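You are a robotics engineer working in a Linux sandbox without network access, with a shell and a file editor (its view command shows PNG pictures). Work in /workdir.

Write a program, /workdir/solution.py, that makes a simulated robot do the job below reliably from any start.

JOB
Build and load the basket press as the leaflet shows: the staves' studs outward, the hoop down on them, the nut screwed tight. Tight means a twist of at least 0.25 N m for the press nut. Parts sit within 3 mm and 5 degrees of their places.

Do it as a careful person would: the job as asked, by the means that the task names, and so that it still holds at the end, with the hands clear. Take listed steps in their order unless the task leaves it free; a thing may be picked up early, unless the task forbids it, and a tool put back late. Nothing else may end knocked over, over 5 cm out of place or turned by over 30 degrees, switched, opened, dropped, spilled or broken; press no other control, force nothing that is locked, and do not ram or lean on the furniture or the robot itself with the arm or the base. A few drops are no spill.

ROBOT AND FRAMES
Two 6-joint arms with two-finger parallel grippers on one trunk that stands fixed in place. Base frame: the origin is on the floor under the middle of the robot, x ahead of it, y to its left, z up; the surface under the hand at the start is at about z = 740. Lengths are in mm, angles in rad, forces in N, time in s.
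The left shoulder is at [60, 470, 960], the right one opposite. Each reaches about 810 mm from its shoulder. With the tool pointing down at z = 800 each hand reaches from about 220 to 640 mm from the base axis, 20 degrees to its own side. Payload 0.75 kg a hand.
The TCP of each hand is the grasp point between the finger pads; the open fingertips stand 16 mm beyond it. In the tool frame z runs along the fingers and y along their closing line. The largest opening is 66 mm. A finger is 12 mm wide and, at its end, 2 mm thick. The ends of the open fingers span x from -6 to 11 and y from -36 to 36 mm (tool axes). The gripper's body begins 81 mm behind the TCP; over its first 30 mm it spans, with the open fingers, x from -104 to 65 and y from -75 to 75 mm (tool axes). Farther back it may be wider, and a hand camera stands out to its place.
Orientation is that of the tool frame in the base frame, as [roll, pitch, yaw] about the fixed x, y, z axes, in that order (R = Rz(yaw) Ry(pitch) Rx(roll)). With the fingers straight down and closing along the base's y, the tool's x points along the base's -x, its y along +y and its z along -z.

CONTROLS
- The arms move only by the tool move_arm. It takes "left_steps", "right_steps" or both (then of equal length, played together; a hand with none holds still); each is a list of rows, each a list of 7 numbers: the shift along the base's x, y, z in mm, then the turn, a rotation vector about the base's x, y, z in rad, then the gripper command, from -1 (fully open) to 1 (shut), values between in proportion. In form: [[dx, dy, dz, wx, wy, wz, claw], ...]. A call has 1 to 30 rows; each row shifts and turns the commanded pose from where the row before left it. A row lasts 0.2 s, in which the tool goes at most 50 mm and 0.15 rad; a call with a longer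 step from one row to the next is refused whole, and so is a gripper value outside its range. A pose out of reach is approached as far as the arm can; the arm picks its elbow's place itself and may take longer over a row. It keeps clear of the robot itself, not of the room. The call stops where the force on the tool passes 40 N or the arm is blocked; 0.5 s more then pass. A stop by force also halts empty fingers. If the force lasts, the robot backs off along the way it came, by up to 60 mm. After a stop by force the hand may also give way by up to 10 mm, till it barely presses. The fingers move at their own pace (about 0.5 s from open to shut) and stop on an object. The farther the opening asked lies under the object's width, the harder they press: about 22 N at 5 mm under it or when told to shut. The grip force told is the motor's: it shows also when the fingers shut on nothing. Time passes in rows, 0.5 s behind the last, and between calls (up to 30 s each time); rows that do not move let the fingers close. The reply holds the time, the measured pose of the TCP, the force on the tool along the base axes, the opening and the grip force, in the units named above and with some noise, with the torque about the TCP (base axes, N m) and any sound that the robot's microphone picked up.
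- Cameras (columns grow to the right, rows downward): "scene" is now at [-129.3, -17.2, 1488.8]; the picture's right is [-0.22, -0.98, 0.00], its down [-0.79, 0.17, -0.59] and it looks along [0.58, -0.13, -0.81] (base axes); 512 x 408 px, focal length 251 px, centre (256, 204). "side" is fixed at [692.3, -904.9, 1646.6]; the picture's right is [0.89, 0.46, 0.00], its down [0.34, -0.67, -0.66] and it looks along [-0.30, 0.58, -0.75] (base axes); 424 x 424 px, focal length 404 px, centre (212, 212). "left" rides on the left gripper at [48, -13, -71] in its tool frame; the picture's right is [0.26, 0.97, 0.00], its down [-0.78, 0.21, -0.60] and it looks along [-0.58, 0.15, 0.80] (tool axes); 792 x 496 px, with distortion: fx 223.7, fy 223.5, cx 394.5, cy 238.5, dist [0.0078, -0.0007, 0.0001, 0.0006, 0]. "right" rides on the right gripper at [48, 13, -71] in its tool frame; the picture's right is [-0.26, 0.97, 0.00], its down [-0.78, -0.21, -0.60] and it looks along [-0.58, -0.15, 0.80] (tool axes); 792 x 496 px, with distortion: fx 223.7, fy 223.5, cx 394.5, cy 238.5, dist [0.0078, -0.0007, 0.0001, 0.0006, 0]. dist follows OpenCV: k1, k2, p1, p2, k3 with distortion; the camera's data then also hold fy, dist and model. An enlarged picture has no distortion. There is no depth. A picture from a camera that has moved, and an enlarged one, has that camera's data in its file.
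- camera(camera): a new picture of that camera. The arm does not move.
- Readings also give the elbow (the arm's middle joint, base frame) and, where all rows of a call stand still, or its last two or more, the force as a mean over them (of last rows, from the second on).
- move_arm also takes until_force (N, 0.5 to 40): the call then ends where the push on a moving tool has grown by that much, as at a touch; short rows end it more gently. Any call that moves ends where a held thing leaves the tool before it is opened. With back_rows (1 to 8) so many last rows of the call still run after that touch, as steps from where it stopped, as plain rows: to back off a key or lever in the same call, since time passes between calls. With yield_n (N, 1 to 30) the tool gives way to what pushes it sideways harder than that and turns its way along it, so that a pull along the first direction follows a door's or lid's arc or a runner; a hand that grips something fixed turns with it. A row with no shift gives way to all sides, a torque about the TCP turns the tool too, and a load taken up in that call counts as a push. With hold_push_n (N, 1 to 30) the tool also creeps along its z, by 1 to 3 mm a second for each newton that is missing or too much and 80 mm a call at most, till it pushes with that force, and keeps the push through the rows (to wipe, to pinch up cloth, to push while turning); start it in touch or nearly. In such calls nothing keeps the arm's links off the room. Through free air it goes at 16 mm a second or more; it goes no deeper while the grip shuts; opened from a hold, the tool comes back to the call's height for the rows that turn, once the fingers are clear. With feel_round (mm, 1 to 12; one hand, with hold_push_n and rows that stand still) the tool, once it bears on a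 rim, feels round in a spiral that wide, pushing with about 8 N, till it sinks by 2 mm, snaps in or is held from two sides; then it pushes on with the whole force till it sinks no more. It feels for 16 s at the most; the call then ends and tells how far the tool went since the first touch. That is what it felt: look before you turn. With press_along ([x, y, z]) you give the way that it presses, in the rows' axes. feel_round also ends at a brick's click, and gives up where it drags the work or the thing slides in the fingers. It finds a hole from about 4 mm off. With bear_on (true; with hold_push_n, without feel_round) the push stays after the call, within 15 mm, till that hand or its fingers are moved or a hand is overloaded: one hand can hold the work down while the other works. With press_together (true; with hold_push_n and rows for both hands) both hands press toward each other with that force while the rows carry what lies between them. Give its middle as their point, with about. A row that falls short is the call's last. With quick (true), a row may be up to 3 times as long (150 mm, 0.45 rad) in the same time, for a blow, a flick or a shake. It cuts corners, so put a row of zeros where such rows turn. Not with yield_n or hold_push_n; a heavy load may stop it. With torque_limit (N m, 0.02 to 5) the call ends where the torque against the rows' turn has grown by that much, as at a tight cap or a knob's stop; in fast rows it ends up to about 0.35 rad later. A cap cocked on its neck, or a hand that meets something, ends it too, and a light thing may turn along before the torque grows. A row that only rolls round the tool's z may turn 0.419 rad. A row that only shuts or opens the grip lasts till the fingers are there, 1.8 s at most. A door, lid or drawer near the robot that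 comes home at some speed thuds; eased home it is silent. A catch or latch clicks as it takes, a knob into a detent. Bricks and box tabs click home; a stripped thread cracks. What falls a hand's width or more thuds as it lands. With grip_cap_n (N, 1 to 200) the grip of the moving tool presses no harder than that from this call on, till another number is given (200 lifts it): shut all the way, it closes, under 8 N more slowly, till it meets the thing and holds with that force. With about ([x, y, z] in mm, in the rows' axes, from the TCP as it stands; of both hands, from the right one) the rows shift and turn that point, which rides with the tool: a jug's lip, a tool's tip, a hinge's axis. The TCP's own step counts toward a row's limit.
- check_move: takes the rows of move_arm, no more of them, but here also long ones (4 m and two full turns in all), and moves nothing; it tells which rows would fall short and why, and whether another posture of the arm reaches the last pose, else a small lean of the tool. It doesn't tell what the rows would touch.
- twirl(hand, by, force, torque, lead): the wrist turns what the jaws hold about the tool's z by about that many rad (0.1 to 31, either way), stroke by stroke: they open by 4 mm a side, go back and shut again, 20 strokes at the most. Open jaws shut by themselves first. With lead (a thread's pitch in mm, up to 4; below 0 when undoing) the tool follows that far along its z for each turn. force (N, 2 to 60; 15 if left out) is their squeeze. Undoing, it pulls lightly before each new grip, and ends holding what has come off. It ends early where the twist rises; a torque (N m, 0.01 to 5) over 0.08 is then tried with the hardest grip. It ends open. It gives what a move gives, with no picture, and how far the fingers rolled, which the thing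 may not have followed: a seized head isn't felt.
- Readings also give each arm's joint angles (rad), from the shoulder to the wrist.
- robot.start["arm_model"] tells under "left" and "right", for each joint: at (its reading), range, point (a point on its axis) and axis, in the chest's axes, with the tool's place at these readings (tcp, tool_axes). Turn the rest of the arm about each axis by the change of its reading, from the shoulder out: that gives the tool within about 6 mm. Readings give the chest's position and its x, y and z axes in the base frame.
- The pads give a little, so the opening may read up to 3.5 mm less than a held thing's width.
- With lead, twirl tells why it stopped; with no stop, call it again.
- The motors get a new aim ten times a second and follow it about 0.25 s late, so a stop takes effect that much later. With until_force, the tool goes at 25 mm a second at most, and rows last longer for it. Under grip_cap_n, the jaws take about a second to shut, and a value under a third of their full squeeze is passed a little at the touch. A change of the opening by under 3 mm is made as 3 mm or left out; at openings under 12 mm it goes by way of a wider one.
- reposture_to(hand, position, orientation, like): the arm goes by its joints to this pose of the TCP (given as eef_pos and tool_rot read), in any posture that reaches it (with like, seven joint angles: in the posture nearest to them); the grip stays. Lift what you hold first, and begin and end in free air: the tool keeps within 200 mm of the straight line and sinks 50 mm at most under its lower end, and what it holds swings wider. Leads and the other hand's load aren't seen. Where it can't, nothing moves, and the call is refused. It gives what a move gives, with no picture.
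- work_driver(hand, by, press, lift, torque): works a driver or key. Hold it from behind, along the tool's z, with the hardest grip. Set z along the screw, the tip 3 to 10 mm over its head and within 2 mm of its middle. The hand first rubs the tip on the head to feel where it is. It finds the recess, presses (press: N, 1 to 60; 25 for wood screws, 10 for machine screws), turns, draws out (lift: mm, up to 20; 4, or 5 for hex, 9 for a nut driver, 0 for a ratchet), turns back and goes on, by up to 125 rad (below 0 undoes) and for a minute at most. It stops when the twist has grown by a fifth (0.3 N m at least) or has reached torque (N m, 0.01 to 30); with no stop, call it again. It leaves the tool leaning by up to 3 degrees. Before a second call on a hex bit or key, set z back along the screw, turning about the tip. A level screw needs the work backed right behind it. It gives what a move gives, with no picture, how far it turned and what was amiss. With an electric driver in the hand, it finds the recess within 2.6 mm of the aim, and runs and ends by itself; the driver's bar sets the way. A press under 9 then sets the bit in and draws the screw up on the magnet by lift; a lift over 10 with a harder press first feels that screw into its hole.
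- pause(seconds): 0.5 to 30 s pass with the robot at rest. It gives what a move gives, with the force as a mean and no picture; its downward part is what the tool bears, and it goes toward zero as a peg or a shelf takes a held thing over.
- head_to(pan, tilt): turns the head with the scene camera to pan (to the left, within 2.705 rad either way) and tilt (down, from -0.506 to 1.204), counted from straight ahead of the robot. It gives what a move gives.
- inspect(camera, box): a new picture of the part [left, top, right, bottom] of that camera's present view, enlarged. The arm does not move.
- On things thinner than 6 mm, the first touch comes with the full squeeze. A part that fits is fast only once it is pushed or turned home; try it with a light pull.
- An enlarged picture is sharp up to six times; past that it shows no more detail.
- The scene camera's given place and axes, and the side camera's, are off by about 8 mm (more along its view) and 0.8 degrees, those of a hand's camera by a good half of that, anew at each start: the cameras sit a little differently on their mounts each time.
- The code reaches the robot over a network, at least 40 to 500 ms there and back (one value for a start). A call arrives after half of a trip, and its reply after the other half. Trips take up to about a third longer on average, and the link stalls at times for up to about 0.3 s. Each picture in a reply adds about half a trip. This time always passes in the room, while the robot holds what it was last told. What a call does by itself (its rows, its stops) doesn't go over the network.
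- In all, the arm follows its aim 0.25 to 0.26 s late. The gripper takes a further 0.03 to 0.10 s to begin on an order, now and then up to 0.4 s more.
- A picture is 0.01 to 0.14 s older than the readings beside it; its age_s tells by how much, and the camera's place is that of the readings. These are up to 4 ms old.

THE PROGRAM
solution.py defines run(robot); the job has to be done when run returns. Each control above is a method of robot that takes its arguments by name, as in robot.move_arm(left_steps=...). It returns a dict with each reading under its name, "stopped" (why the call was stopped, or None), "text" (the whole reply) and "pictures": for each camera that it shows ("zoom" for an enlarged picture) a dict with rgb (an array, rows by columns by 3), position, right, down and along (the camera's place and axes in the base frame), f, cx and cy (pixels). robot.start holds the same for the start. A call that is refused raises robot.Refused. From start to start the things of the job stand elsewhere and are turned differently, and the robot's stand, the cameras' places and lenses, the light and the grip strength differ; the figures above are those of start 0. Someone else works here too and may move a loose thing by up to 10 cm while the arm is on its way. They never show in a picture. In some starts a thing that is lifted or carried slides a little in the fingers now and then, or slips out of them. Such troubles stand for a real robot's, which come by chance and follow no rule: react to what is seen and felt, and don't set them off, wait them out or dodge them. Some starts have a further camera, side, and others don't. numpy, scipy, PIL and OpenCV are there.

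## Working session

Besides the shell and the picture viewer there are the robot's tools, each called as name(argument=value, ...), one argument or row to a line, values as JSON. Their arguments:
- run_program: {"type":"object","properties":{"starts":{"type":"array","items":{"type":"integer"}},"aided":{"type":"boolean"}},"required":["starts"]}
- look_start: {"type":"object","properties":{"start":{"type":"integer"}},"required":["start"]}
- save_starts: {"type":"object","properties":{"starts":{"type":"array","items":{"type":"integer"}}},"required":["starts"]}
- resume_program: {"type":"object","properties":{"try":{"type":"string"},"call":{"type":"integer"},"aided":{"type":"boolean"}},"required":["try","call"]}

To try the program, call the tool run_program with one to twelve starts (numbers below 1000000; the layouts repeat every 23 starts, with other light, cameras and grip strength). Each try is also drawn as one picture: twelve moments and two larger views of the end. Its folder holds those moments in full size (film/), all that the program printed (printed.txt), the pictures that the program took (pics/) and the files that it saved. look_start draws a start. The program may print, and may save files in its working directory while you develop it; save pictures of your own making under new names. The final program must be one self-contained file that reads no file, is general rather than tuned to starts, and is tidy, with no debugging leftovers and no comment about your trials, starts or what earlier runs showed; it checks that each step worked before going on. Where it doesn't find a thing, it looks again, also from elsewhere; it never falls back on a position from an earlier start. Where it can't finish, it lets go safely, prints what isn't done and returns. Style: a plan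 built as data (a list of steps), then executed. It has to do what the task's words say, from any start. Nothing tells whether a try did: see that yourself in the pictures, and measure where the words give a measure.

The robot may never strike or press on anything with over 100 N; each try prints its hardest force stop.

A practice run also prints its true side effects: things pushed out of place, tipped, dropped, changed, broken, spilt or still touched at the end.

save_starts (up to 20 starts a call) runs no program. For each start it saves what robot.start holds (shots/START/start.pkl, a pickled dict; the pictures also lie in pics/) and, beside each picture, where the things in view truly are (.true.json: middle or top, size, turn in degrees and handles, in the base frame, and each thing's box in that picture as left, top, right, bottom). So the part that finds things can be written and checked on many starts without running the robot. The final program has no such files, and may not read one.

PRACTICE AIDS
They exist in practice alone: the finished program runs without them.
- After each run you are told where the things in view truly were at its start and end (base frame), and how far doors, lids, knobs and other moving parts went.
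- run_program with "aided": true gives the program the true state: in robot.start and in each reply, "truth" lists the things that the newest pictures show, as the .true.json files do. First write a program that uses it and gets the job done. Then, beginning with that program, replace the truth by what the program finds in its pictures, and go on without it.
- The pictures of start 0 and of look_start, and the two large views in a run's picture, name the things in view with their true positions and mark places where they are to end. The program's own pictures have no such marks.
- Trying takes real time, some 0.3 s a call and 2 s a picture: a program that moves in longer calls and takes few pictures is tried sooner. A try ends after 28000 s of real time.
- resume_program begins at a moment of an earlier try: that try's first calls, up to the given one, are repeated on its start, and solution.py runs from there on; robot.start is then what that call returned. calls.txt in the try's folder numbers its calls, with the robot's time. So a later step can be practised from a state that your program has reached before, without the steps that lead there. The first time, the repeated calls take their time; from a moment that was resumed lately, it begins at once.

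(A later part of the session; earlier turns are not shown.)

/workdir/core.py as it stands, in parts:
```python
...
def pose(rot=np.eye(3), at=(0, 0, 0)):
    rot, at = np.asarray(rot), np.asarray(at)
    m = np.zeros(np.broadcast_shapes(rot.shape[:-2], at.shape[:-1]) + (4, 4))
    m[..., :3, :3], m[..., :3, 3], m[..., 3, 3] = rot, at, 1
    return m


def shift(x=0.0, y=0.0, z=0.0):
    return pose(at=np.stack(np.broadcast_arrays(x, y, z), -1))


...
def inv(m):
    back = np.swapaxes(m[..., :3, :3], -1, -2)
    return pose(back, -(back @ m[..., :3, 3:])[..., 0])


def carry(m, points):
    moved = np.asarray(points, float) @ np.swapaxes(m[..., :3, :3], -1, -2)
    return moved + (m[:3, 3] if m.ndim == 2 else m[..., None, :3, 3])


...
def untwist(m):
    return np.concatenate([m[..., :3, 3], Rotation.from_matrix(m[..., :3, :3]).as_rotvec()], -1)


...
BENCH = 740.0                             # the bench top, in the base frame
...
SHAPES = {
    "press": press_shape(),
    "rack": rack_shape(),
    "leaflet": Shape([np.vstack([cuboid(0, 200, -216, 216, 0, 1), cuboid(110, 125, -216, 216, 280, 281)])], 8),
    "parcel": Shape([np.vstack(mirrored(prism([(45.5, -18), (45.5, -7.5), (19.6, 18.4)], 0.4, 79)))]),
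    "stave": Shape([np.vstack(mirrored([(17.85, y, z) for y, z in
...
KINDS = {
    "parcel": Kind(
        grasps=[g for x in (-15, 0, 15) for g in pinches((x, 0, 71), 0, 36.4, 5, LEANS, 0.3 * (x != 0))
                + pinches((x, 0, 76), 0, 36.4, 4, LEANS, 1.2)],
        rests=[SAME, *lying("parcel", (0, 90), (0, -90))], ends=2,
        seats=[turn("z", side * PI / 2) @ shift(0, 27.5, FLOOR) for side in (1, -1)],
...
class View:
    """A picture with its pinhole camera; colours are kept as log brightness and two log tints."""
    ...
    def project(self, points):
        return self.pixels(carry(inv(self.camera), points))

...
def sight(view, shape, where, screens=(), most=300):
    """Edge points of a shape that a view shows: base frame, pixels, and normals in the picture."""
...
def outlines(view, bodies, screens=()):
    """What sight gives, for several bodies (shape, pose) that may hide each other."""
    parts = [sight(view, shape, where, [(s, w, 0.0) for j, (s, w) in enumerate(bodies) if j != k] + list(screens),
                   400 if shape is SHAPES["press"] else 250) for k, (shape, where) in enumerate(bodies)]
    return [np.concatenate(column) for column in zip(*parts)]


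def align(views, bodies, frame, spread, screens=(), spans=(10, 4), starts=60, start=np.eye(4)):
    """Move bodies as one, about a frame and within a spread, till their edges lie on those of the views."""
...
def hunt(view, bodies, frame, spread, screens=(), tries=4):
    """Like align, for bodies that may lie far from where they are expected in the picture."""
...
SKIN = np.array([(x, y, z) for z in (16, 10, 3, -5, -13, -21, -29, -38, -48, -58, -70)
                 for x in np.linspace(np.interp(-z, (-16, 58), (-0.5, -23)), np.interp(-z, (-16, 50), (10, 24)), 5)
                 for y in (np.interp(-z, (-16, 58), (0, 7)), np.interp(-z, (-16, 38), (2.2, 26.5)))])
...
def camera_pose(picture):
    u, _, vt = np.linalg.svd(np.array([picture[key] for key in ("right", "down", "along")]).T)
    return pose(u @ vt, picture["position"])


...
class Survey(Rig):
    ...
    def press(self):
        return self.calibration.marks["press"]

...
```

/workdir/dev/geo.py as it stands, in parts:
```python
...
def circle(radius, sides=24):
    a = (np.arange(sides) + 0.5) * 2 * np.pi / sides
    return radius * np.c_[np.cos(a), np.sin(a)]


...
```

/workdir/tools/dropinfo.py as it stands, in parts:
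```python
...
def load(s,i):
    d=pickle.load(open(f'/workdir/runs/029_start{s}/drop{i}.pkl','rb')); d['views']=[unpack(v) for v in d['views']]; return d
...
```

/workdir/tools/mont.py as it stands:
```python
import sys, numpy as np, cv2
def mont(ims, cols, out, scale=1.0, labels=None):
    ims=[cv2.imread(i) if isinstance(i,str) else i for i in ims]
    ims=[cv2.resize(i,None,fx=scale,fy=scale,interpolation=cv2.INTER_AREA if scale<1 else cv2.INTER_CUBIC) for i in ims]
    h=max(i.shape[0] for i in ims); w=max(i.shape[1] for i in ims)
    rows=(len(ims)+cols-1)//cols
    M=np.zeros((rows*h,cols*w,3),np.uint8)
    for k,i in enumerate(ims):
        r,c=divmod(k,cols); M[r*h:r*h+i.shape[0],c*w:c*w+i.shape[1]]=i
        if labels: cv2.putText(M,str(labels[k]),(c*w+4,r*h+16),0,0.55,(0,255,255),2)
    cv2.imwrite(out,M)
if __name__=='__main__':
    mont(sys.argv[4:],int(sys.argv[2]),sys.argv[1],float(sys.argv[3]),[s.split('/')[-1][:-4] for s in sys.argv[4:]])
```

```bash
cd /workdir && cat src/6_rig.py; cat tools/truth.py | head -40
```

```text
class Trouble(Exception):
    """A step did not go as planned."""


class Rig:
    """The robot: its moves, in calibrated terms, and its pictures."""

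    def __init__(self, robot):
        self.robot = robot
        self.scene = Camera("scene", robot.start)
        self.right, self.left = self.arms = [Arm(name, robot.start) for name in ("right", "left")]
        self.calibration = Calibration([self.scene, *self.arms])

    def play(self, arm, aims, opening=None, **options):
        """Send a list of joint aims as rows; tells why the arm was stopped, if it was."""
        arm.opening = arm.opening if opening is None else min(opening, WIDEST)
        first = untwist(inv(arm.chain(arm.aim)[2]) @ arm.chain(aims[0])[2])
        count = 2 + int(max(length(first[:3]) / 30, length(first[3:]) / 0.13))
        aims = [*np.linspace(arm.aim, aims[0], count), *aims[1:]]
        tools = arm.chain(np.array(aims))[2]
        rows = np.c_[np.diff(tools[:, :3, 3], axis=0), untwist(tools[1:] @ inv(tools[:-1]))[:, 3:],
                     np.full(len(aims) - 1, 1 - 2 * arm.opening / WIDEST)]
        for first in range(0, len(rows), 30):
            reply = self.robot.move_arm(**{arm.name + "_steps": rows[first:first + 30].tolist()}, **options)
            arm.read(reply)
            if reply["stopped"]:
                arm.aim = arm.q
                arm.lag.forget(0, 0.5)
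                return reply["stopped"]
        arm.aim = aims[-1]
        return None

    def sweep(self, arm, stops, opening=None):
        """Go by the joints through a list of readings, easing into each."""
        aims, before = [arm.aim], arm.q
        for q in stops:
            goal = q - arm.lag.at(q, np.sign(q - before))
            tools = arm.chain(np.linspace(aims[-1], goal, 9))[2]
            steps = untwist(inv(tools[:-1]) @ tools[1:])
            count = int(12 * max(length(steps[:, :3]).max() / 42, length(steps[:, 3:]).max() / 0.135)) + 2
            ease = np.arange(1, count + 1)[:, None] / count
            aims += list(aims[-1] + (goal - aims[-1]) * ease ** 2 * (3 - 2 * ease))
            way, before = q - before, q
        stopped = self.play(arm, aims[1:] + aims[-1:], opening)
        if stopped:
            raise Trouble(f"the {arm.name} arm was stopped on its way: {stopped}")
        arm.lag.learn(way, 60)

    def glide(self, arm, tool, step=8.0, free=True, opening=None, **options):
        """Move the tool in a straight line; free tells that it is to touch nothing."""
        start, before = arm.tool(), arm.q
        whole = untwist(inv(start) @ tool)
        count = int(max(length(whole[:3]) / step, length(whole[3:]) / (0.012 * step))) + 1
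        path = arm.solve(start @ twist(whole * np.arange(1, count + 1)[:, None] / count))
        aims = path + arm.aim_for(path[-1]) - path[-1]
        stopped = self.play(arm, [*aims, aims[-1]], opening, **options)
        if free and not stopped:
            arm.lag.learn(path[-1] - before, 6)
        return stopped

    def settle(self, arm, tool, point, sideways, upright=2.0, step=8.0):
        """Bring a point of the tool to within some mm of where it is in that pose; tells if it got there."""
        for left in range(5, -1, -1):
            miss = carry(arm.tool(), point) - carry(tool, point)
            if length(miss[:2]) < sideways and abs(miss[2]) < upright:
                return True
            if left:
                self.glide(arm, tool, step)
        return False

    def lower(self, arm, tool, stage=6):
        """Go down to a pose in stages of some mm, till the hand is there or is held up."""
        for height in [*np.arange(arm.tool()[2, 3] - tool[2, 3] - stage, 0, -stage), -2]:
            goal = shift(z=height) @ tool
            if self.glide(arm, goal, step=3, free=False) or arm.tool()[2, 3] > goal[2, 3] + 1.5 + stage / 2:
                return

    def relax(self, arm):
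        """Stop pressing on what the hand touches."""
        self.play(arm, [arm.q - arm.lag.at(arm.q, 0)])

    def grip(self, arm, opening):
        self.play(arm, [arm.aim], opening)

    def shoot(self, camera, low, high):
        """An enlarged picture of a box in a camera's view."""
        zoom = np.clip((camera.size / np.maximum(high - low, 1)).min(), 1, 6)
        half = camera.size / zoom / 2
        middle = np.clip((low + high) / 2, half, camera.size - half)
        box = np.r_[middle - half, middle + half].round().astype(int).tolist()
        picture = self.robot.inspect(camera=camera.name, box=box)["pictures"]["zoom"]
        camera.told = camera_pose(picture)
        screens = [(DECK, SAME, 3)]
        for arm in self.arms:
            screens += arm.screens(1.5)[:2] if arm is camera else arm.screens(6)
        return View(picture["rgb"], picture["f"], (picture["cx"] - 0.5, picture["cy"] - 0.5),
                    camera.place(camera.told, camera.error), screens)

    def look(self, camera, points, margin=12):
        return self.shoot(camera, *camera.box(points, margin))

    def mosaic(self, camera, low, zoom, columns, rows):
        """A view that is joined from enlarged tiles."""
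        tile = camera.size / zoom
        tiles = [[self.shoot(camera, low + tile * (i, j), low + tile * (i + 1, j + 1)) for i in range(columns)]
                 for j in range(rows)]
        first = tiles[0][0]
        return View(np.vstack([np.hstack([view.rgb for view in row]) for row in tiles]),
                    first.f, first.centre, first.camera, first.screens)

    def panorama(self):
        """The whole bench as the head camera sees it."""
        low, high = self.scene.box(cuboid(170, 800, -850, 520, BENCH, BENCH + 110), 0)
        tile = self.scene.size / 4
        counts = np.ceil((high - low) / tile).astype(int)
        low = np.clip((low + high - counts * tile) / 2, 0, self.scene.size - counts * tile).round()
        return self.mosaic(self.scene, low, 4, *counts)


import json,glob,sys
def truth(s):
    T={}
    for f in glob.glob(f'/workdir/shots/{s}/pics/*.true.json'):
        for t in json.load(open(f))['things']:
            T[(t['name'],tuple(t['centre']))]=t
    return [T[k] for k in sorted(T)]
if __name__=='__main__':
    import pickle
    for s in range(23):
        T=truth(s)
        d=pickle.load(open(f'/workdir/shots/{s}/start.pkl','rb'))
        print(s,len(T),'chest',d['chest position'],'L',d['left_eef_pos'],'R',d['right_eef_pos'], list(d['pictures']), d['pictures']['left']['f'],d['pictures']['left']['rgb'].shape, d['pictures']['scene']['f'])
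        print('   ',' '.join(f"{t['name'].split()[1][:3]}({t['centre'][0]:.0f},{t['centre'][1]:.0f},{t['yaw']:.0f})" for t in T), set(t['foot_top_z'][0] for t in T), set((t['name'][-3:],tuple(t['size'])) for t in T) if s<3 else '', set(t['tilt'] for t in T))
```

```bash
cd /workdir && cat > tools/trace.py <<'E'
"""Offline: poses of boards and blocks in saved pictures. usage: run px py pic..."""
import sys,json; sys.path[:0]=['/workdir','/workdir/tools']
from core import *
run=sys.argv[1]; press=shift(float(sys.argv[2]),float(sys.argv[3]),BENCH)
def seats(k): return [(SHAPES[k],press@s) for s in KINDS[k].seats]
ims=[]
for n in sys.argv[4:]:
    n,_,blocks=n.partition(':')
    d=json.load(open(f'{run}/pics/{n}_zoom.json')); rgb=cv2.imread(f'{run}/pics/{n}_zoom.png')[...,::-1].copy()
    cam=camera_pose({k:np.array(d[k]) for k in('right','down','along','position')})
    v=View(rgb,d['f'],(d['cx']-.5,d['cy']-.5),cam)
    base=[(SHAPES['press'],press)]+seats('stave')+seats('hoop')
    bl=[seats('block')[int(c)] for c in blocks if c in '01']
    scr=[(s.bulk,w,.5) for s,w in seats('board')+bl]
    fr=press@shift(z=140)
    fit=hunt(v,base+seats('board')+bl,fr,(9,9,6,.04,.04,.04),tries=8)
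    v=View(rgb,d['f'],(d['cx']-.5,d['cy']-.5),inv(fit.motion)@cam)
    out=f'{n} press {fit.share:.2f}'
    pic=rgb[...,::-1].copy()
    for name,(s,w) in [('board',b) for b in seats('board')]+[('block',b) for b in bl]:
        others=[(a.bulk if 0 else a,b,.3) for a,b in base+seats('board')+bl if b is not w and not np.allclose(b,w)]
        f=align([v],[(s,w)],w@shift(*s.middle),(2.5,2.5,.3,.005,.005,.05),others,(24,12,6,4),200)
        m=f.motion@w; dl=carry(m,s.middle)-carry(w,s.middle); yaw=np.degrees(untwist(inv(w)@m)[5])
        out+=f' | {name}@{(carry(w,s.middle)-press[:3,3])[:2].round()} d={dl[:2].round(1)} {yaw:.1f}° {f.share:.2f}/{f.count}'
        for p in sight(v,s,m,others)[1]: cv2.circle(pic,tuple(p.round().astype(int)),1,(0,255,0),-1)
    for p in outlines(v,base,[(s,w,0) for s,w in seats('board')+bl])[1]: cv2.circle(pic,tuple(p.round().astype(int)),1,(255,255,0),-1)
    print(out); ims.append(pic)
from mont import mont
mont(ims,3,'/tmp/m.png',0.7,sys.argv[4:])
E
OMP_NUM_THREADS=1 python3 tools/trace.py runs/047_start127 480 -50 633 655:0 683:0 696:0 699:0 701:01 706:01 708:01 736:01
```

```text
633 press 0.49 | board@[-25.   0.] d=[-0.4  1.1] -0.1° 0.75/217 | board@[25.  0.] d=[-0.   1.2] -0.1° 0.74/125
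655 press 0.42 | board@[-25.   0.] d=[-0.4  1.3] -0.3° 0.65/145 | board@[25.  0.] d=[-0.2  1.4] 0.1° 0.67/93 | block@[-0. 21.] d=[1.3 2.7] -0.5° 0.73/136
683 press 0.50 | board@[-25.   0.] d=[-0.4  0.1] -0.2° 0.69/170 | board@[25.  0.] d=[-0.1  0.2] -0.0° 0.73/69 | block@[-0. 21.] d=[0.2 1.4] 0.3° 0.76/168
696 press 0.30 | board@[-25.   0.] d=[-1.2 -0. ] -0.3° 0.56/100 | board@[25.  0.] d=[-0.4 -0.2] -0.6° 0.21/103 | block@[-0. 21.] d=[0.3 1.2] -0.1° 0.60/95
699 press 0.34 | board@[-25.   0.] d=[0.1 0.5] -0.5° 0.47/181 | board@[25.  0.] d=[0.6 1.1] -0.6° 0.38/51 | block@[-0. 21.] d=[1.4 1. ] -0.8° 0.58/105
701 press 0.43 | board@[-25.   0.] d=[0.2 0.5] -0.4° 0.53/142 | board@[25.  0.] d=[-0.7  5.7] -1.0° 0.00/0 | block@[-0. 21.] d=[1.3 1. ] -0.8° 0.53/104 | block@[  0. -21.] d=[ 0.6 -0.2] -0.5° 0.79/134
706 press 0.32 | board@[-25.   0.] d=[-0.1  2.8] -3.6° 0.58/122 | board@[25.  0.] d=[ 1.  -0.8] -1.4° 0.70/75 | block@[-0. 21.] d=[1.9 2.4] -2.1° 0.55/156 | block@[  0. -21.] d=[1.  0.2] -2.1° 0.76/128
708 press 0.57 | board@[-25.   0.] d=[-0.   2.5] -5.2° 0.80/117 | board@[25.  0.] d=[ 0.3 -1.4] -2.5° 0.85/76 | block@[-0. 21.] d=[2.3 1.3] -2.5° 0.77/139 | block@[  0. -21.] d=[ 0.2 -0.7] -3.6° 0.71/128
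736 press 0.34 | board@[-25.   0.] d=[-0.1  1.3] -2.4° 0.45/158 | board@[25.  0.] d=[-0.1 -1.5] 0.1° 0.47/135 | block@[-0. 21.] d=[0.8 1.2] -2.1° 0.42/111 | block@[  0. -21.] d=[ 0.2 -0.7] -1.7° 0.44/103
```

```bash
cd /workdir && cat src/7_plan.py
```

```text
# ---------------------------------------------------------------- keeping clear, and choosing grasps

Load = namedtuple("Load", "thing grasp held origin")  # held: its pose in the tool frame; origin: the tool's, at first
Move = namedtuple("Move", "cost thing arm grasp swivel goal")
RELAY = 1.3                                        # the cost of setting a part down on its way
SWIVELS = np.array([(0, 0), *product(np.array([-1, 1, -2, 2, -3, 3]) / 4.5, (0, -4, 4))])  # how askew and aside
IN_HAND = np.array([2.5, 1, 2.5, 0.02, 0.05, 0.03])  # how a part may shift and turn between the pads
CARES = [(25, 0.12), (16, 0.05), (10, 0), (4, 0), (0, 0)]  # the room kept on a way, and how it grows from its ends
LIFT = 25                                          # how far a part is lifted before it is carried
LET_GO = 4.5                                       # how far each finger opens to let go


def gaps(middles, radii, obstacles, most=40.0, floor=BENCH):
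    """For rows of balls, the least gap to any obstacle (bulk, pose) and to the bench."""
    least = np.minimum(most, (middles[..., 2] - radii).min(1) - floor)
    low, high = (middles - radii[:, None]).min(1), (middles + radii[:, None]).max(1)
    for bulk, where in obstacles:
        corners = carry(where, bulk.corners)
        rows = np.flatnonzero(((low < corners.max(0) + most) & (high > corners.min(0) - most)).all(1))
        if len(rows):
            local = carry(inv(where), middles[rows])
            boxed = np.maximum(bulk.low - local, local - bulk.high).max(2)
            row, ball = np.nonzero(boxed - radii < least[rows, None])
            np.minimum.at(least, rows[row], bulk.distance(local[row, ball]) - radii[ball])
    return least


def clearance(arm, q, opening, obstacles, load=None):
    """How far the hand, forearm and load keep from everything, for rows of readings."""
    middles, radii = arm.balls(q, opening)
    if load:
        points = load.thing.shape.points[::2]
        middles = np.concatenate([middles, carry(arm.tool(q) @ load.held, points)], 1)
        radii = np.r_[radii, np.zeros(len(points))]
    return gaps(middles, radii, obstacles)


def route(arm, start, goal, opening, obstacles, load, cares=CARES):
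    """Readings to pass through on the way to a goal, well above the bench and clear of everything; or None."""
    ends, probes = np.array([start, goal]), [(0, 0, 110), (0, 0, 0), (0, 70, -90)]
    tips = carry(arm.tool(ends), probes)
    room = np.minimum(clearance(arm, ends, opening, obstacles, load), 25)

    @lru_cache(maxsize=None)
    def free(a, b, margin, widening):
        q = np.linspace(a, b, int(np.abs(np.subtract(b, a)).max() / 0.02) + 2)
        away = length(carry(arm.tool(q), probes)[:, None] - tips).max(2)
        need = np.minimum(margin, (room - 2 + widening * away).min(1))
        low = np.minimum(BENCH + 135, (tips[:, 1, 2] - 5 + 0.8 * np.maximum(away - 25, 0)).min(1))
        return (arm.tool(q)[:, 2, 3] > low).all() and all(
            (clearance(arm, q[k::3], opening, obstacles, load) > need[k::3]).all() for k in range(min(3, len(q))))

    def detours(q, *care):
        """Straight ways out from one end, as lists of readings."""
        tool = arm.tool(q)
        inward = unit((arm.shoulder - tool)[:3, 3] * (1, 1, 0))
        steps = [inward * back + (0, 0, up) for up in (45, 90, 140, 200, 260) for back in (0, 30, 70, 120, 200)]
        steps += [carry(turn("z", k * PI / 2), 25 * inward) + (0, 0, 70) for k in (1, 2, 3)]
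        found = arm.solve(pose(at=steps + [-tool[:3, 2] * back for back in (50, 100)]) @ tool)
        return [()] + [(tuple(p),) for p in found[within_reach(found) > -0.03] if free(tuple(q), tuple(p), *care)]

    def effort(stops):
        return length(np.diff(stops, axis=0) * (1, 1.5, 1, 0.4, 0.4, 0.1)).sum() + 0.05 * len(stops)

    for care in cares:
        for middle in ((), (tuple(arm.solve(arm.home)),)):
            ways = [(tuple(start), *a, *middle, *b, tuple(goal))
                    for a, b in product(detours(start, *care), detours(goal, *care))]
            for stops in sorted(ways, key=effort):
                if all(free(a, b, *care) for a, b in zip(stops, stops[1:])):
                    return np.array(stops[1:])
    return None


def delivery(arm, start, load, goal, obstacles, cares=CARES):
    """A route with a load to the first free entry of its goal, or None."""
    kind = load.thing.kind
    for entry in KINDS[kind].entries if in_press(kind, goal) else [(0, 0, LIFT)]:
        q = arm.solve(beside(goal, entry) @ inv(load.held))
        if within_reach(q) > -0.03 and clearance(arm, q[None], load.grasp.width, obstacles, load) > 4:
            stops = route(arm, start, q, load.grasp.width, obstacles, load, cares)
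            if stops is not None:
                return stops
    return None


def backed(tool, mm=48):
    return tool @ shift(z=-mm)


def raised(arm, tool):
    """A tool pose as far over the given one as the arm reaches, up to a hand's width."""
    tools = shift(z=np.array([110, 90, 70, 50, 35, 25])) @ tool
    return tools[np.argmax(np.r_[within_reach(arm.solve(tools[:-1])) > -0.03, True])]


def off_bench(arm, tools):
    """For which tool poses the hand's body keeps off the bench."""
    balls = arm.hand()
    return (tools[..., 2, :3] @ balls[:, :3].T + tools[..., 2, 3:] > BENCH + 0.5 + 1.25 * balls[:, 3]).all(-1)


def strain(arm, tools):
    """A cost of tool poses from reach and lean alone; infinite if they cannot be used."""
    q, lifted, back = (arm.solve(t) for t in (tools, shift(z=LIFT) @ tools, backed(tools)))
    spare = np.minimum(np.minimum(within_reach(q), within_reach(lifted)), within_reach(back))
    lean = np.arccos(np.clip(-tools[..., 2, 2], -1, 1))
    cost = 0.6 * lean ** 2 + 4 * np.maximum(0.2 - spare, 0)
    usable = (spare > 0) & (lean < 1.4) & (np.abs(back - q).max(-1) < 0.9) & off_bench(arm, tools)
    return np.where(usable, cost, np.inf)


def way_in(tool):
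    return backed(tool, np.array([0, 12, 28, 48]))


def way_down(tool):
    return shift(z=np.array([0, 9, 18, 27])) @ tool


def crowding(arm, tools, opening, obstacles, least):
    """A cost of how near the hand comes to other things at these poses."""
    middles, radii = arm.balls(arm.solve(tools), opening)
    if (middles[..., 2] - 1.25 * radii).min() < BENCH + min(0.5, 2 * least):
        return np.inf
    gap = gaps(middles, radii, obstacles, 12.0, floor=0).min()
    return 0.08 * (12 - gap) if gap > least else np.inf


@lru_cache(maxsize=None)
def awkwardness(arm, kind):
    """A cost for each grasp of a kind of part: its own, and how unsure the hand camera leaves the part's pose."""
    costs, shape, blank = [], SHAPES[kind], np.zeros((*arm.size[::-1] // 4, 3))
    for grasp in KINDS[kind].grasps:
        view = View(blank, arm.f / 4, arm.centre / 4, grasp.pose @ arm.lens(), fingers(grasp.pose, grasp.width, 3))
        pads = grasp.pose @ shift(*PAD)
        points, _, normals = sight(view, shape, SAME, most=9999)
        lever = levers(view, pads, points, normals) * IN_HAND
        values, axes = np.linalg.eigh(lever.T @ lever + np.eye(6))
        doubts = [apart(shape, SAME, pads @ twist(step) @ inv(pads)) for step in (axes / np.sqrt(values)).T * IN_HAND]
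        costs.append(grasp.cost + 0.5 * max(length(doubts) - 1.2, 0))
    return np.array(costs)


def swivelled(tool, angle, aside=0.0):
    """A tool pose turned about the upright through its pads, and shifted along its closing line."""
    pads = pose(at=(tool @ shift(*PAD))[..., :3, 3])
    return pads @ turn("z", angle) @ inv(pads) @ tool @ shift(y=aside)


def breadth(grasp, angle):
    """How far apart the fingers are when they meet a part askew."""
    return grasp.width / np.cos(angle) + 16 * np.abs(np.tan(angle))


def spread_for(grasp, swivel):
    """The opening with which the fingers close in on a grasp."""
    return min(WIDEST, breadth(grasp, swivel[0]) + 2 * grasp.gap + 16 * abs(swivel[0]))


def taking(arm, thing, obstacles, bound):
    """For each grasp, the cost of taking a thing by it, and by how much the hand has to swivel the thing."""
    grasps, height = KINDS[thing.kind].grasps, thing.corners()[:, 2].min() - BENCH
    where = shift(z=max(0, -height)) @ thing.where
    tools = swivelled(where @ np.array([grasp.pose for grasp in grasps])[:, None], *SWIVELS.T)
    costs = strain(arm, tools) + awkwardness(arm, thing.kind)[:, None] + np.sqrt(np.abs(SWIVELS)) @ (4, 0.05)
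    costs += 1.5 * np.array([[arm.tried.count((thing.kind, k))] for k in range(len(grasps))])
    hemmed, with_it = height > 30, (obstacles + [(thing.shape.bulk, where)], 1)
    costs[:, 1:] += np.inf if hemmed else 0
    least, swivels = np.full(len(grasps), float(bound)), np.zeros((len(grasps), 2))
    for k, j in zip(*np.unravel_index(np.argsort(costs, axis=None), costs.shape)):
        if costs[k, j] < min(least[k], least.min() + 0.8 if j else bound):
            cost = costs[k, j] + crowding(arm, way_in(tools[k, j]), spread_for(grasps[k], SWIVELS[j]),
                                          *(with_it if j else (obstacles, -1 if hemmed else 2)))
            if cost < least[k]:
                least[k], swivels[k] = cost, SWIVELS[j]
    return np.where(least < bound, least, np.inf), swivels


def in_press(kind, where):
    return carry(where, SHAPES[kind].middle)[2] > BENCH + RING


def putting(arm, kind, goals, costs, obstacles, before):
    """For each grasp, the cost of putting a part at the best of the goals, and that goal's number."""
    grasps = KINDS[kind].grasps
    least, chosen = np.full(len(grasps), np.inf), np.zeros(len(grasps), int)
    for k in np.argsort(before):
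        if before[k] + costs.min() < least.min() + 1.5:
            totals = strain(arm, goals @ grasps[k].pose) + costs + before[k]
            if in_press(kind, goals[0]):
                entries = goals[:, None] @ pose(at=KINDS[kind].entries) @ grasps[k].pose
                totals += np.where(within_reach(arm.solve(entries)).max(1) > 0.02, grasps[k].seating, np.inf)
            for j in np.argsort(totals)[:12]:
                if totals[j] < least[k]:
                    tool, width = goals[j] @ grasps[k].pose, grasps[k].width
                    cost = totals[j] + max(crowding(arm, way_in(tool), width + 2 * LET_GO, obstacles, 0),
                                           crowding(arm, way_down(tool), width, obstacles, 0))
                    if cost < least[k]:
                        least[k], chosen[k] = cost, j
    return least, chosen


def best_move(arm, thing, goals, costs, obstacles, bound):
    """The cheapest way under a bound for an arm to take a thing to one of the goals, or None."""
    before, swivels = taking(arm, thing, obstacles, bound - costs.min())
    if in_press(thing.kind, goals[0]):
        before[swivels.any(1) & [grasp.width > 15 for grasp in KINDS[thing.kind].grasps]] = np.inf
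    totals, chosen = putting(arm, thing.kind, goals, costs, obstacles, before)
    k = np.argmin(totals)
    return Move(totals[k], thing, arm, k, swivels[k], goals[chosen[k]]) if totals[k] < bound else None


def resting_places(arm, kind, stage, goals, costs, obstacles, bench):
    """Free places to set a part down in a given way, with the cost of taking it on to one of the goals."""
    shape, rest = SHAPES[kind], at_rest(kind, stage)
    grasps = np.array([grasp.pose for grasp in KINDS[kind].grasps])
    before = np.where(off_bench(arm, rest @ grasps) & ((rest @ grasps)[:, 2, 2] < -0.3), awkwardness(arm, kind), np.inf)
    onward = putting(arm, kind, goals, costs, obstacles, before)[0]
    good = np.argsort(onward)[:8]
    if np.isinf(onward.min()):
        return np.zeros((0, 4, 4)), np.zeros(0)
    spots = prism(np.mgrid[200:700:20, -600:400:20].reshape(2, -1).T, BENCH)
    spots = spots[(bench.distance(spots) < -12) & (gaps(spots[:, None], np.zeros(1), obstacles, 25.0, floor=0) > 20)]
    places = (pose(at=spots)[:, None] @ turn("z", np.arange(12) * PI / 6) @ stage).reshape(-1, 4, 4)
    settled = places @ inv(stage) @ shift(z=-BENCH) @ rest
    totals = (strain(arm, settled[:, None] @ grasps[good]) + onward[good]).min(1)
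    places, settled, totals = (values[np.isfinite(totals)] for values in (places, settled, totals))
    points = shape.points[::len(shape.points) // 40]
    room = gaps(carry(settled, points), np.zeros(len(points)), obstacles, 50.0, floor=0)
    totals += RELAY * (1 + length(stage[2, :3] - rest[2, :3])) + 0.025 * (50 - room)
    return places[room > 14], totals[room > 14]


def flicks(thing):
    """Ways (cost, fingertip's path, part's poses) to stand up a lying parcel, over the lower edge of an end."""
    face = np.sign(thing.where[2, 1])
    for end in (-1, 1) if thing.kind == "parcel" and abs(thing.where[2, 1]) > 0.85 else ():
        foot = thing.where @ pose(np.array([(0, end * face, 0), (0, 0, face), (end, 0, 0)]),
                                  (0, -18.2 * face, 39.7 * (1 + end)))
        tipped = foot @ turn("y", np.linspace(0, np.arccos(-foot[2, 0]), 6))
        if foot[2, 0] < 0.15:
            path = [*carry(tipped[:-1], [(-11, 0, 39.5)]), carry(levelled(foot, foot[2, 3]), (48, 0, 24))]
            yield 0, np.vstack(path), tipped @ inv(foot) @ thing.where


def shoves(thing):
    """Like flicks: ways to push a part along the bench."""
    middle, corners = thing.frame()[:3, 3], thing.corners()
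    for along in turn("z", np.arange(16) * PI / 8)[:, :3, 0] if corners[:, 2].min() < BENCH + 10 else ():
        rear = ((corners - middle) @ along).min()
        path = np.outer(rear + np.linspace(-22, 45, 16), along) + (*middle[:2], BENCH + 15)
        yield 5, path, pose(at=np.outer(np.arange(4) * 15, along)) @ thing.where


def best_nudge(arms, thing, obstacles, bench):
    """The best way to move a part with the shut fingers' tip: cost, part, arm, and the tool's poses."""
    best, points = (np.inf, thing, None, None), thing.shape.points[::4]
    for cost, path, places in [*flicks(thing), *shoves(thing)]:
        room = gaps(carry(places, points), np.zeros(len(points)), obstacles, 60.0, floor=0)
        outside = bench.distance(carry(places, thing.shape.middle[None])[:, 0])
        if room[1:].min() < min(2, room[0] - 1) or outside[-1] > max(0, outside[0] - 10):
            continue
        heading = turn("z", np.arctan2(*(path[-1] - path[0])[1::-1]))
        for arm, lean, aside, spin in product(arms, np.arange(4) / 4, np.arange(-3, 4) / 4, np.arange(4) * PI / 2):
            hand = heading @ turn("x", aside) @ turn("y", -lean if cost else lean) @ turn("z", spin) @ DOWN
            tools = pose(hand[:3, :3], path) @ shift(-4.7, 0, -16)
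            total = cost + strain(arm, tools).max() + 0.05 * (60 - room[-1]) + (lean == 0)
            if total < best[0]:
                total += crowding(arm, np.vstack([way_in(tools[0]), tools]), 0, obstacles, 7)
                best = min(best, (total, thing, arm, tools), key=lambda way: way[0])
    return best


def viewpoints(arm, target, taken, count):
    """Readings, unlike each other and those taken before, at which the hand camera looks down at a target."""
    rng, chosen = np.random.default_rng(2), []
    spin, lean, roll, distance = rng.uniform((-PI, 0, -PI, 260), (PI, 0.8, PI, 430), (3000, 4)).T
    tools = turn("z", spin) @ turn("y", lean) @ turn("z", roll) @ DOWN
    lens = tools @ arm.lens()
    gaze = lens[:, :3, :3] @ unit(np.array([0, -0.62, 1]))
    tools[:, :3, 3] = target - gaze * distance[:, None] - lens[:, :3, 3]
    q, hand = arm.solve(tools), carry(tools, np.vstack([PALM.corners, (0, 0, 16), (65, 0, -70)]))
    q = q[(within_reach(q) > 0.1) & (gaze[:, 2] < -0.6) & (hand[..., 1] * arm.side > -330).all(1)
          & ((hand[..., 2] > BENCH + SPINDLE + 50) & (hand[..., 0] > 130) & (hand[..., 0] < 600)).all(1)]
    while len(q) and len(chosen) < count:
        chosen.append(q[np.argmax(length((q[:, None] - [*taken, *chosen]) * (3, 2, 2, 1.5, 1.5, 0.6)).min(1))])
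    return sorted(chosen, key=lambda stop: stop[5])


def stroke(arm, nut):
    """Tool poses that turn the nut on by up to half a turn, leaning outward no more than the reach needs."""
    hub, angles = pose(at=carry(nut, (0, 0, 16))), np.linspace(0, PI, 29)
    outward = turn("z", np.arctan2(*(hub - arm.shoulder)[1::-1, 3]))
    best = (0, [])
    for lean, flip in product(np.arange(5) * 0.07, (SAME, HALF_TURN)):
        tools = (hub @ outward @ turn("y", -lean) @ inv(hub @ outward) @ nut @ flip
                 @ turn("z", -angles) @ shift(z=-angles * PITCH / (2 * PI)) @ HUB_GRASP.pose)
        q = arm.solve(tools)
        good = np.minimum(within_reach(q), within_reach(arm.solve(backed(tools, 30)))) > 0.01
        count = np.argmin(np.r_[good & (q[:, 5] >= q[0, 5]), False])
        best = max(best, (count - 30 * lean, tools[:count]), key=lambda option: option[0])
    if len(best[1]) < 8:
        raise Trouble("the nut cannot be turned from here")
    return best[1]
```

```bash
cd /workdir && cat src/5_arms.py
```

```text
# ---------------------------------------------------------------- the robot's cameras and arms

WIDEST = 66.0
JOINT_LOW = np.array([-2.0, -1.6, 0.42, -2.2, 0.2, -3.0])
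JOINT_HIGH = np.array([2.0, 1.205, 2.9, 2.2, 2.12, 3.0])
DECK = Bulk([cuboid(-240, 177, -608, 608, 770, 835)])
FINGER = Bulk([[(x, y, z) for x0, x1, y0, y1, z in ((-0.5, 10, 0, 2.2, 16), (-17, 21, 5.8, 26.5, -38))
                for x in (x0, x1) for y in (y0, y1)], cuboid(-23, 25, 6, 26.5, -82, -38)])
PALM = Bulk([cuboid(-36, 32, -75, 75, -112, -81), cuboid(-112, -55, -23, 23, -140, -92),
             cuboid(-60, 30, -28, 28, -228, -112)])
FOREARM = Bulk([cuboid(-32, 32, -48, 48, 140, 325), cuboid(-25, 25, -32, 32, -25, 140)])
UPPER_ARM = Bulk([cuboid(-22, 22, -40, 40, 0, 240), cuboid(-25, 85, -52, 52, 240, 330)])
SKIN = np.array([(x, y, z) for z in (16, 10, 3, -5, -13, -21, -29, -38, -48, -58, -70)
                 for x in np.linspace(np.interp(-z, (-16, 58), (-0.5, -23)), np.interp(-z, (-16, 50), (10, 24)), 5)
                 for y in (np.interp(-z, (-16, 58), (0, 7)), np.interp(-z, (-16, 38), (2.2, 26.5)))])
HAND_BALLS = np.array([(x, y, -97, 17) for x in (-20, 16) for y in range(-60, 61, 15)]
                      + [(-82, 0, -116, 31), (-48, 0, -122, 18), (40, 0, -95, 14)]
                      + [(0, 0, z, 33) for z in (-130, -155, -180, -205)])
ARM_BALLS = np.array([(0, 0, z, 50 if z > 140 else 35) for z in range(20, 301, 28)])


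def fingers(tool, opening, margin):
    return [(FINGER, tool @ np.diag([1.0, side, 1, 1]) @ shift(y=opening / 2), margin) for side in (1, -1)]


def camera_pose(picture):
    u, _, vt = np.linalg.svd(np.array([picture[key] for key in ("right", "down", "along")]).T)
    return pose(u @ vt, picture["position"])


def burden(q):
    """How heavily the arm's weight bears on each joint, about 1 at the most."""
    upper, fore, hand = np.moveaxis(np.sin(np.cumsum(q[..., [1, 2, 4]], -1) + (0.2, 0, 0)), -1, 0)
    return np.stack(np.broadcast_arrays(0, upper + 0.6 * fore, fore, 0, hand, 0), -1)


class Lag:
    """How far an arm's readings come to rest from their aim: a linear model that is learnt from its moves.

    Its unknowns are the aim's own error (shift and turn), a part that holds only nearby, and each
    joint's sag, friction, and friction under load.
    """

    usual = np.array([(0, 0, 0, 0, 0, 0), (0, 0, 0, 0, 0, 0), (0, 19, 6, 0, 5, 0),
                      (2.2, 2.8, 4, 3.3, 3.5, 3.3), (0, 10, 3, 0, 0, 0)]).ravel() / 1000
    spread = np.array([(3000, 3000, 4000, 8, 8, 8), (1.5, 2, 2, 1.5, 2, 1), (0, 4, 3, 0, 4, 0),
                       (1, 2, 2, 1.5, 2, 1), (0, 3, 1, 0, 1, 0)]).ravel() / 1000
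    scatter = np.array([1.5, 2.5, 3, 2.5, 3, 2.5]) / 1000

    def __init__(self, arm):
        self.arm, self.values, self.covariance = arm, self.usual.copy(), np.diag(self.spread ** 2)

    def terms(self, q, way):
        tool, steps = self.arm.chain(q)[2], np.eye(6) * 1e-4
        nudged = self.arm.unfold(np.vstack([twist(steps[:3]) @ tool, tool @ twist(steps[3:])]))
        slopes = (nudged - self.arm.unfold(tool)).T * 1e4
        return np.hstack([slopes, np.eye(6), *map(np.diag, (burden(q), -way * np.ones(6), -way * np.abs(burden(q))))])

    def at(self, q, way):
        """The lags at these readings, for joints that come rising (way 1) or falling (-1)."""
        return self.terms(q, way) @ self.values

    def forget(self, part, share):
        """Give up a share of what is known of six of the unknowns."""
        kept = np.where(np.arange(30) // 6 == part, np.sqrt(1 - share), 1)
        self.values = self.usual + kept * (self.values - self.usual)
        self.covariance = np.outer(kept, kept) * self.covariance + np.diag((1 - kept ** 2) * self.spread ** 2)

    def learn(self, moved, most):
        """Note the lags after a move through free air, unless the tool ended over some mm from where it should."""
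        arm, way = self.arm, np.sign(moved) * (np.abs(moved) > 0.004)
        self.forget(0, 0.002)
        self.forget(1, min(1, 0.03 + 2 * length(moved[:5])))
        terms = self.terms(arm.q, way)
        miss = arm.q - arm.aim - terms @ self.values
        if length((arm.tool(arm.q - miss * np.abs(way)) - arm.tool())[:3, 3]) < most:
            noise = np.diag(self.scatter ** 2 + (way == 0) * (self.at(arm.q, 1) - self.at(arm.q, 0)) ** 2)
            gain = np.linalg.solve(terms @ self.covariance @ terms.T + noise, terms @ self.covariance).T
            self.values, self.covariance = self.values + gain @ miss, self.covariance - gain @ terms @ self.covariance
            tool, error = arm.chain(arm.aim)[2], self.values[:6]
            arm.aim = arm.unfold(shift(*error[:3]) @ tool @ twist([0, 0, 0, *error[3:]]))
            self.values[:6] = 0


class Camera:
    """A camera whose told place is off by errors that are estimated from pictures."""

    spread = np.array([8, 8, 12, 0.014, 0.014, 0.014])

    def __init__(self, name, start):
        self.name, picture = name, start["pictures"][name]
        self.told = camera_pose(picture)
        self.size = np.array(picture["rgb"].shape[1::-1])
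        self.f, self.centre = picture["f"], np.array([picture["cx"], picture["cy"]])
        self.error = np.zeros(len(self.spread))

    def place(self, told, error):
        return told @ twist(error)

    def box(self, points, margin):
        """The part of the picture that shows the points with a margin in mm."""
        local = carry(inv(self.place(self.told, self.error)), points)
        depth = np.maximum(local[:, 2:], 20)
        low, high = (self.f * (local[:, :2] + side * margin) / depth + self.centre for side in (-1, 1))
        return np.clip(low.min(0), 0, self.size), np.clip(high.max(0), 0, self.size)


class Arm(Camera):
    """An arm with its hand camera. Its errors: base twist, joint offsets, sag, and the camera's mount."""

    spread = np.array([5, 5, 4, 0.003, 0.003, 0.003] + [0.03] * 6 + [0.006] * 3 + [3, 3, 3, 0.007, 0.007, 0.007])

    def __init__(self, name, start):
        super().__init__(name, start)
        self.side = 1 if name == "left" else -1
        self.shoulder = shift(60, 470 * self.side, 960)
        self.mount = np.eye(4)
        self.read(start)
        self.mount = inv(self.told) @ camera_pose(start["pictures"][name])
        self.read(start)
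        self.lag = Lag(self)
        self.aim, self.opening = self.q - self.lag.at(self.q, 0), WIDEST
        self.load, self.tried = None, []
        self.home = shift(260, 400 if name == "left" else -520, 1120) @ DOWN

    def read(self, reply):
        tool = pose(Rotation.from_euler("xyz", reply[self.name + "_tool_rot"]).as_matrix(),
                    reply[self.name + "_eef_pos"])
        self.q, self.told = self.unfold(tool), tool @ self.mount
        self.width, self.force = reply[self.name + "_gripper_width"], np.array(reply[self.name + "_ft_force"])
        self.torque = reply[self.name + "_ft_torque"][2]

    def chain(self, q):
        """The frames of upper arm, forearm and tool for joint angles, without errors."""
        q = np.moveaxis(q, -1, 0)
        upper = self.shoulder @ turn("z", q[0]) @ turn("y", q[1])
        fore = upper @ shift(59.55, 0, 300) @ turn("y", q[2]) @ turn("z", q[3])
        return upper, fore, fore @ shift(z=300) @ turn("y", q[4]) @ turn("z", q[5]) @ shift(z=199.8)

    def unfold(self, tool):
        """The joint angles for tool poses, without errors; the elbow is straight if they are too far."""
        wrist = tool[..., :3, 3] - 199.8 * tool[..., :3, 2] - self.shoulder[:3, 3]
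        upper, crank = np.hypot(59.55, 300), np.arctan2(59.55, 300)
        bend = np.arccos(np.clip((length(wrist) ** 2 - upper ** 2 - 300 ** 2) / (600 * upper), -1, 1))
        q1 = np.arctan2(wrist[..., 1], wrist[..., 0])
        q2 = (np.arctan2(length(wrist[..., :2]), wrist[..., 2]) - crank
              - np.arctan2(300 * np.sin(bend), upper + 300 * np.cos(bend)))
        rest = inv(turn("z", q1) @ turn("y", q2 + bend + crank)) @ tool
        return np.stack([q1, q2, bend + crank, np.arctan2(rest[..., 1, 2], rest[..., 0, 2]),
                         np.arccos(np.clip(rest[..., 2, 2], -1, 1)),
                         np.arctan2(rest[..., 2, 1], -rest[..., 2, 0])], -1)

    @staticmethod
    def offsets(q, error):
        """How far the joints truly stand from their readings."""
        return error[6:12] + burden(q) * (0, error[12], error[13], 0, error[14], 0)

    def links(self, q, error=None):
        error = self.error if error is None else error
        base = self.shoulder @ twist(error[:6]) @ inv(self.shoulder)
        return [base @ frame for frame in self.chain(q + self.offsets(q, error))]

    def tool(self, q=None):
        """Where the tool truly is at these readings, or now."""
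        return self.links(self.q if q is None else q)[2]

    def solve(self, tool):
        """The readings at which the tool truly has these poses."""
        q = self.unfold(self.shoulder @ inv(self.shoulder @ twist(self.error[:6])) @ tool)
        return q - self.offsets(q - self.error[6:12], self.error)

    def lens(self):
        """The hand camera's true pose in the tool frame."""
        return twist(self.error[15:]) @ self.mount

    def place(self, told, error):
        return self.links(self.unfold(told @ inv(self.mount)), error)[2] @ twist(error[15:]) @ self.mount

    def screens(self, margin):
        """The parts of this arm, as things that hide what lies behind them."""
        upper, fore, tool = self.links(self.q)
        return fingers(tool, self.width, margin) + [(PALM, tool, margin), (FOREARM, fore, margin + 5),
                                                    (UPPER_ARM, upper, margin + 5)]

    def hand(self):
        """Balls (x, y, z, radius in the tool frame) that stand for the hand's body and its camera."""
        return np.vstack([HAND_BALLS, (*carry(self.lens(), (0, 0, -8)), 15)])

    def balls(self, q, opening):
        """Balls that stand for the hand and forearm: their middles for each row of readings, and radii."""
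        _, fore, tool = self.links(q)
        skin, hand = SKIN + (0, opening / 2, 0), self.hand()
        middles = [carry(tool, skin), carry(tool, skin * (1, -1, 1)), carry(tool, hand[:, :3]),
                   carry(fore, ARM_BALLS[:, :3])]
        return np.concatenate(middles, 1), np.r_[np.zeros(2 * len(SKIN)), hand[:, 3], ARM_BALLS[:, 3]]

    def aim_for(self, q):
        """The aim that should bring the readings to q; a joint that is about there keeps the lag it has."""
        way = q - self.q
        kept = np.clip(self.q - self.aim, self.lag.at(self.q, 1), self.lag.at(self.q, -1))
        return q - kept - np.clip(np.abs(way) / 0.003, 0, 1) * (self.lag.at(q, np.sign(way)) - kept)


def within_reach(q):
    """How far (rad) the joints are from their limits; negative if they are past them."""
    return np.minimum(q - JOINT_LOW, JOINT_HIGH - q).min(-1)


Sighting = namedtuple("Sighting", "camera told mark seen weights")


class Calibration:
    """Estimates the cameras' and arms' errors, and where the fixed things are, from sightings of those."""

    def __init__(self, cameras):
        self.cameras, self.marks, self.sightings = cameras, {}, []

    def add(self, camera, told, view, mark, fit):
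        seen = inv(view.camera) @ fit.motion @ self.marks[mark]
        lever = np.array([untwist(inv(seen) @ twist(step) @ seen) for step in np.diag([0.4] * 3 + [0.0015] * 3)])
        covariance = 2 * fit.covariance + lever.T @ lever + np.diag([0.1] * 3 + [0.002] * 3) ** 2
        self.sightings.append(Sighting(camera, told, mark, seen, np.linalg.inv(np.linalg.cholesky(covariance))))

    def adjust(self):
        spread = np.concatenate([camera.spread for camera in self.cameras] + [(200, 200, 1)] * len(self.marks))
        cuts = np.cumsum([len(camera.spread) for camera in self.cameras])
        groups = [[np.array(column) for column in zip(*[(s.told, list(self.marks).index(s.mark), inv(s.seen), s.weights)
                                                        for s in self.sightings if s.camera is camera])]
                  for camera in self.cameras]

        def unpack(x):
            *errors, moves = np.split(x * spread, cuts)
            dx, dy, spin = moves.reshape(-1, 3).T
            return errors, np.array(list(self.marks.values())) @ shift(dx, dy) @ turn("z", spin)

        def misses(x):
            errors, marks = unpack(x)
            found = [x]
            for camera, error, group in zip(self.cameras, errors, groups):
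                if group:
                    told, mark, unseen, weights = group
                    found.append((weights @ untwist(unseen @ inv(camera.place(told, error)) @ marks[mark])[..., None]))
            return np.concatenate(found, axis=None)

        first = np.concatenate([camera.error for camera in self.cameras] + [np.zeros(3 * len(self.marks))]) / spread
        best = least_squares(misses, first, loss="soft_l1", f_scale=1.5, ftol=1e-4, max_nfev=25)
        errors, marks = unpack(best.x)
        for camera, error in zip(self.cameras, errors):
            camera.error = error
        self.marks = dict(zip(self.marks, marks))
        self.residual = best.fun[len(spread):].reshape(-1, 6)
```

```bash
cd /workdir && cat > /tmp/tip.py <<'E'
import sys,json; sys.path[:0]=['/workdir','/workdir/tools']
from core import *
run='/workdir/runs/047_start127'; press=shift(480,-50,BENCH)
ims=[]
for n,k in ((650,0),(678,0),(701,1)):
    d=json.load(open(f'{run}/pics/{n}_zoom.json')); rgb=cv2.imread(f'{run}/pics/{n}_zoom.png')[...,::-1].copy()
    cam=camera_pose({k:np.array(d[k]) for k in('right','down','along','position')})
    v=View(rgb,d['f'],(d['cx']-.5,d['cy']-.5),cam)
    s,w=SHAPES['block'],press@KINDS['block'].seats[k]
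    fit=hunt(v,[(s,w)],w,(9,9,9,.06,.06,.06),tries=10); m=fit.motion@w
    print(n,fit.share,(inv(m)@cam)[:3,3].round(1))
    pic=rgb[...,::-1].copy()
    for z in (0,14.5,25.6):
        for x in (-12.9,12.9):
            a,b=v.project(carry(m,np.array([(x,-34,z),(x,34,z)]))); cv2.line(pic,tuple(a.round().astype(int)),tuple(b.round().astype(int)),(0,255,0) if z!=14.5 else (0,0,255),1)
    ims.append(cv2.resize(pic[100:340,260:560],None,fx=1.8,fy=1.8,interpolation=cv2.INTER_CUBIC))
cv2.imwrite('/tmp/m.png',np.hstack(ims))
for g in KINDS['block'].grasps[:44]:
    sk=np.vstack([SKIN+(0,13,0),(SKIN+(0,13,0))*(1,-1,1)]); p=carry(g.pose,sk)
    print(np.degrees(np.arccos(-g.pose[2,2])).round(), g.pose[:3,2].round(2), 'lowest',p[:,2].min().round(1), p[np.argmin(p[:,2])].round(1)) if abs(g.pose[2,2])>.6 and g.pose[1,3]>0 else 0
E
OMP_NUM_THREADS=1 python3 /tmp/tip.py
```

```text
650 0.7314389998926144 [13.1 88.1 90.3]
678 0.7514226720623487 [11.1 88.  92.1]
701 0.7433776896392231 [12.9 86.5 91.2]
45.0 [ 0.    0.71 -0.71] lowest 14.8 [-13.   21.7  14.8]
30.0 [ 0.    0.5  -0.87] lowest 14.9 [-13.   19.3  14.9]
15.0 [ 0.    0.26 -0.97] lowest 15.7 [-13.   17.   15.7]
0.0 [ 0.  0. -1.] lowest 17.0 [-13.   25.5  17. ]
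15.0 [-0.   -0.26 -0.97] lowest 16.1 [-13.   23.5  16.1]
30.0 [-0.   -0.5  -0.87] lowest 15.7 [-13.   21.4  15.7]
45.0 [-0.   -0.71 -0.71] lowest 15.9 [-13.   19.2  15.9]
45.0 [-0.   -0.71 -0.71] lowest 14.8 [13.  20.3 14.8]
30.0 [-0.   -0.5  -0.87] lowest 14.9 [13.  22.7 14.9]
15.0 [-0.   -0.26 -0.97] lowest 15.7 [13.  25.  15.7]
0.0 [-0. -0. -1.] lowest 17.0 [13.  16.5 17. ]
15.0 [ 0.    0.26 -0.97] lowest 16.1 [13.  18.5 16.1]
30.0 [ 0.    0.5  -0.87] lowest 15.7 [13.  20.6 15.7]
45.0 [ 0.    0.71 -0.71] lowest 15.9 [13.  22.8 15.9]
```

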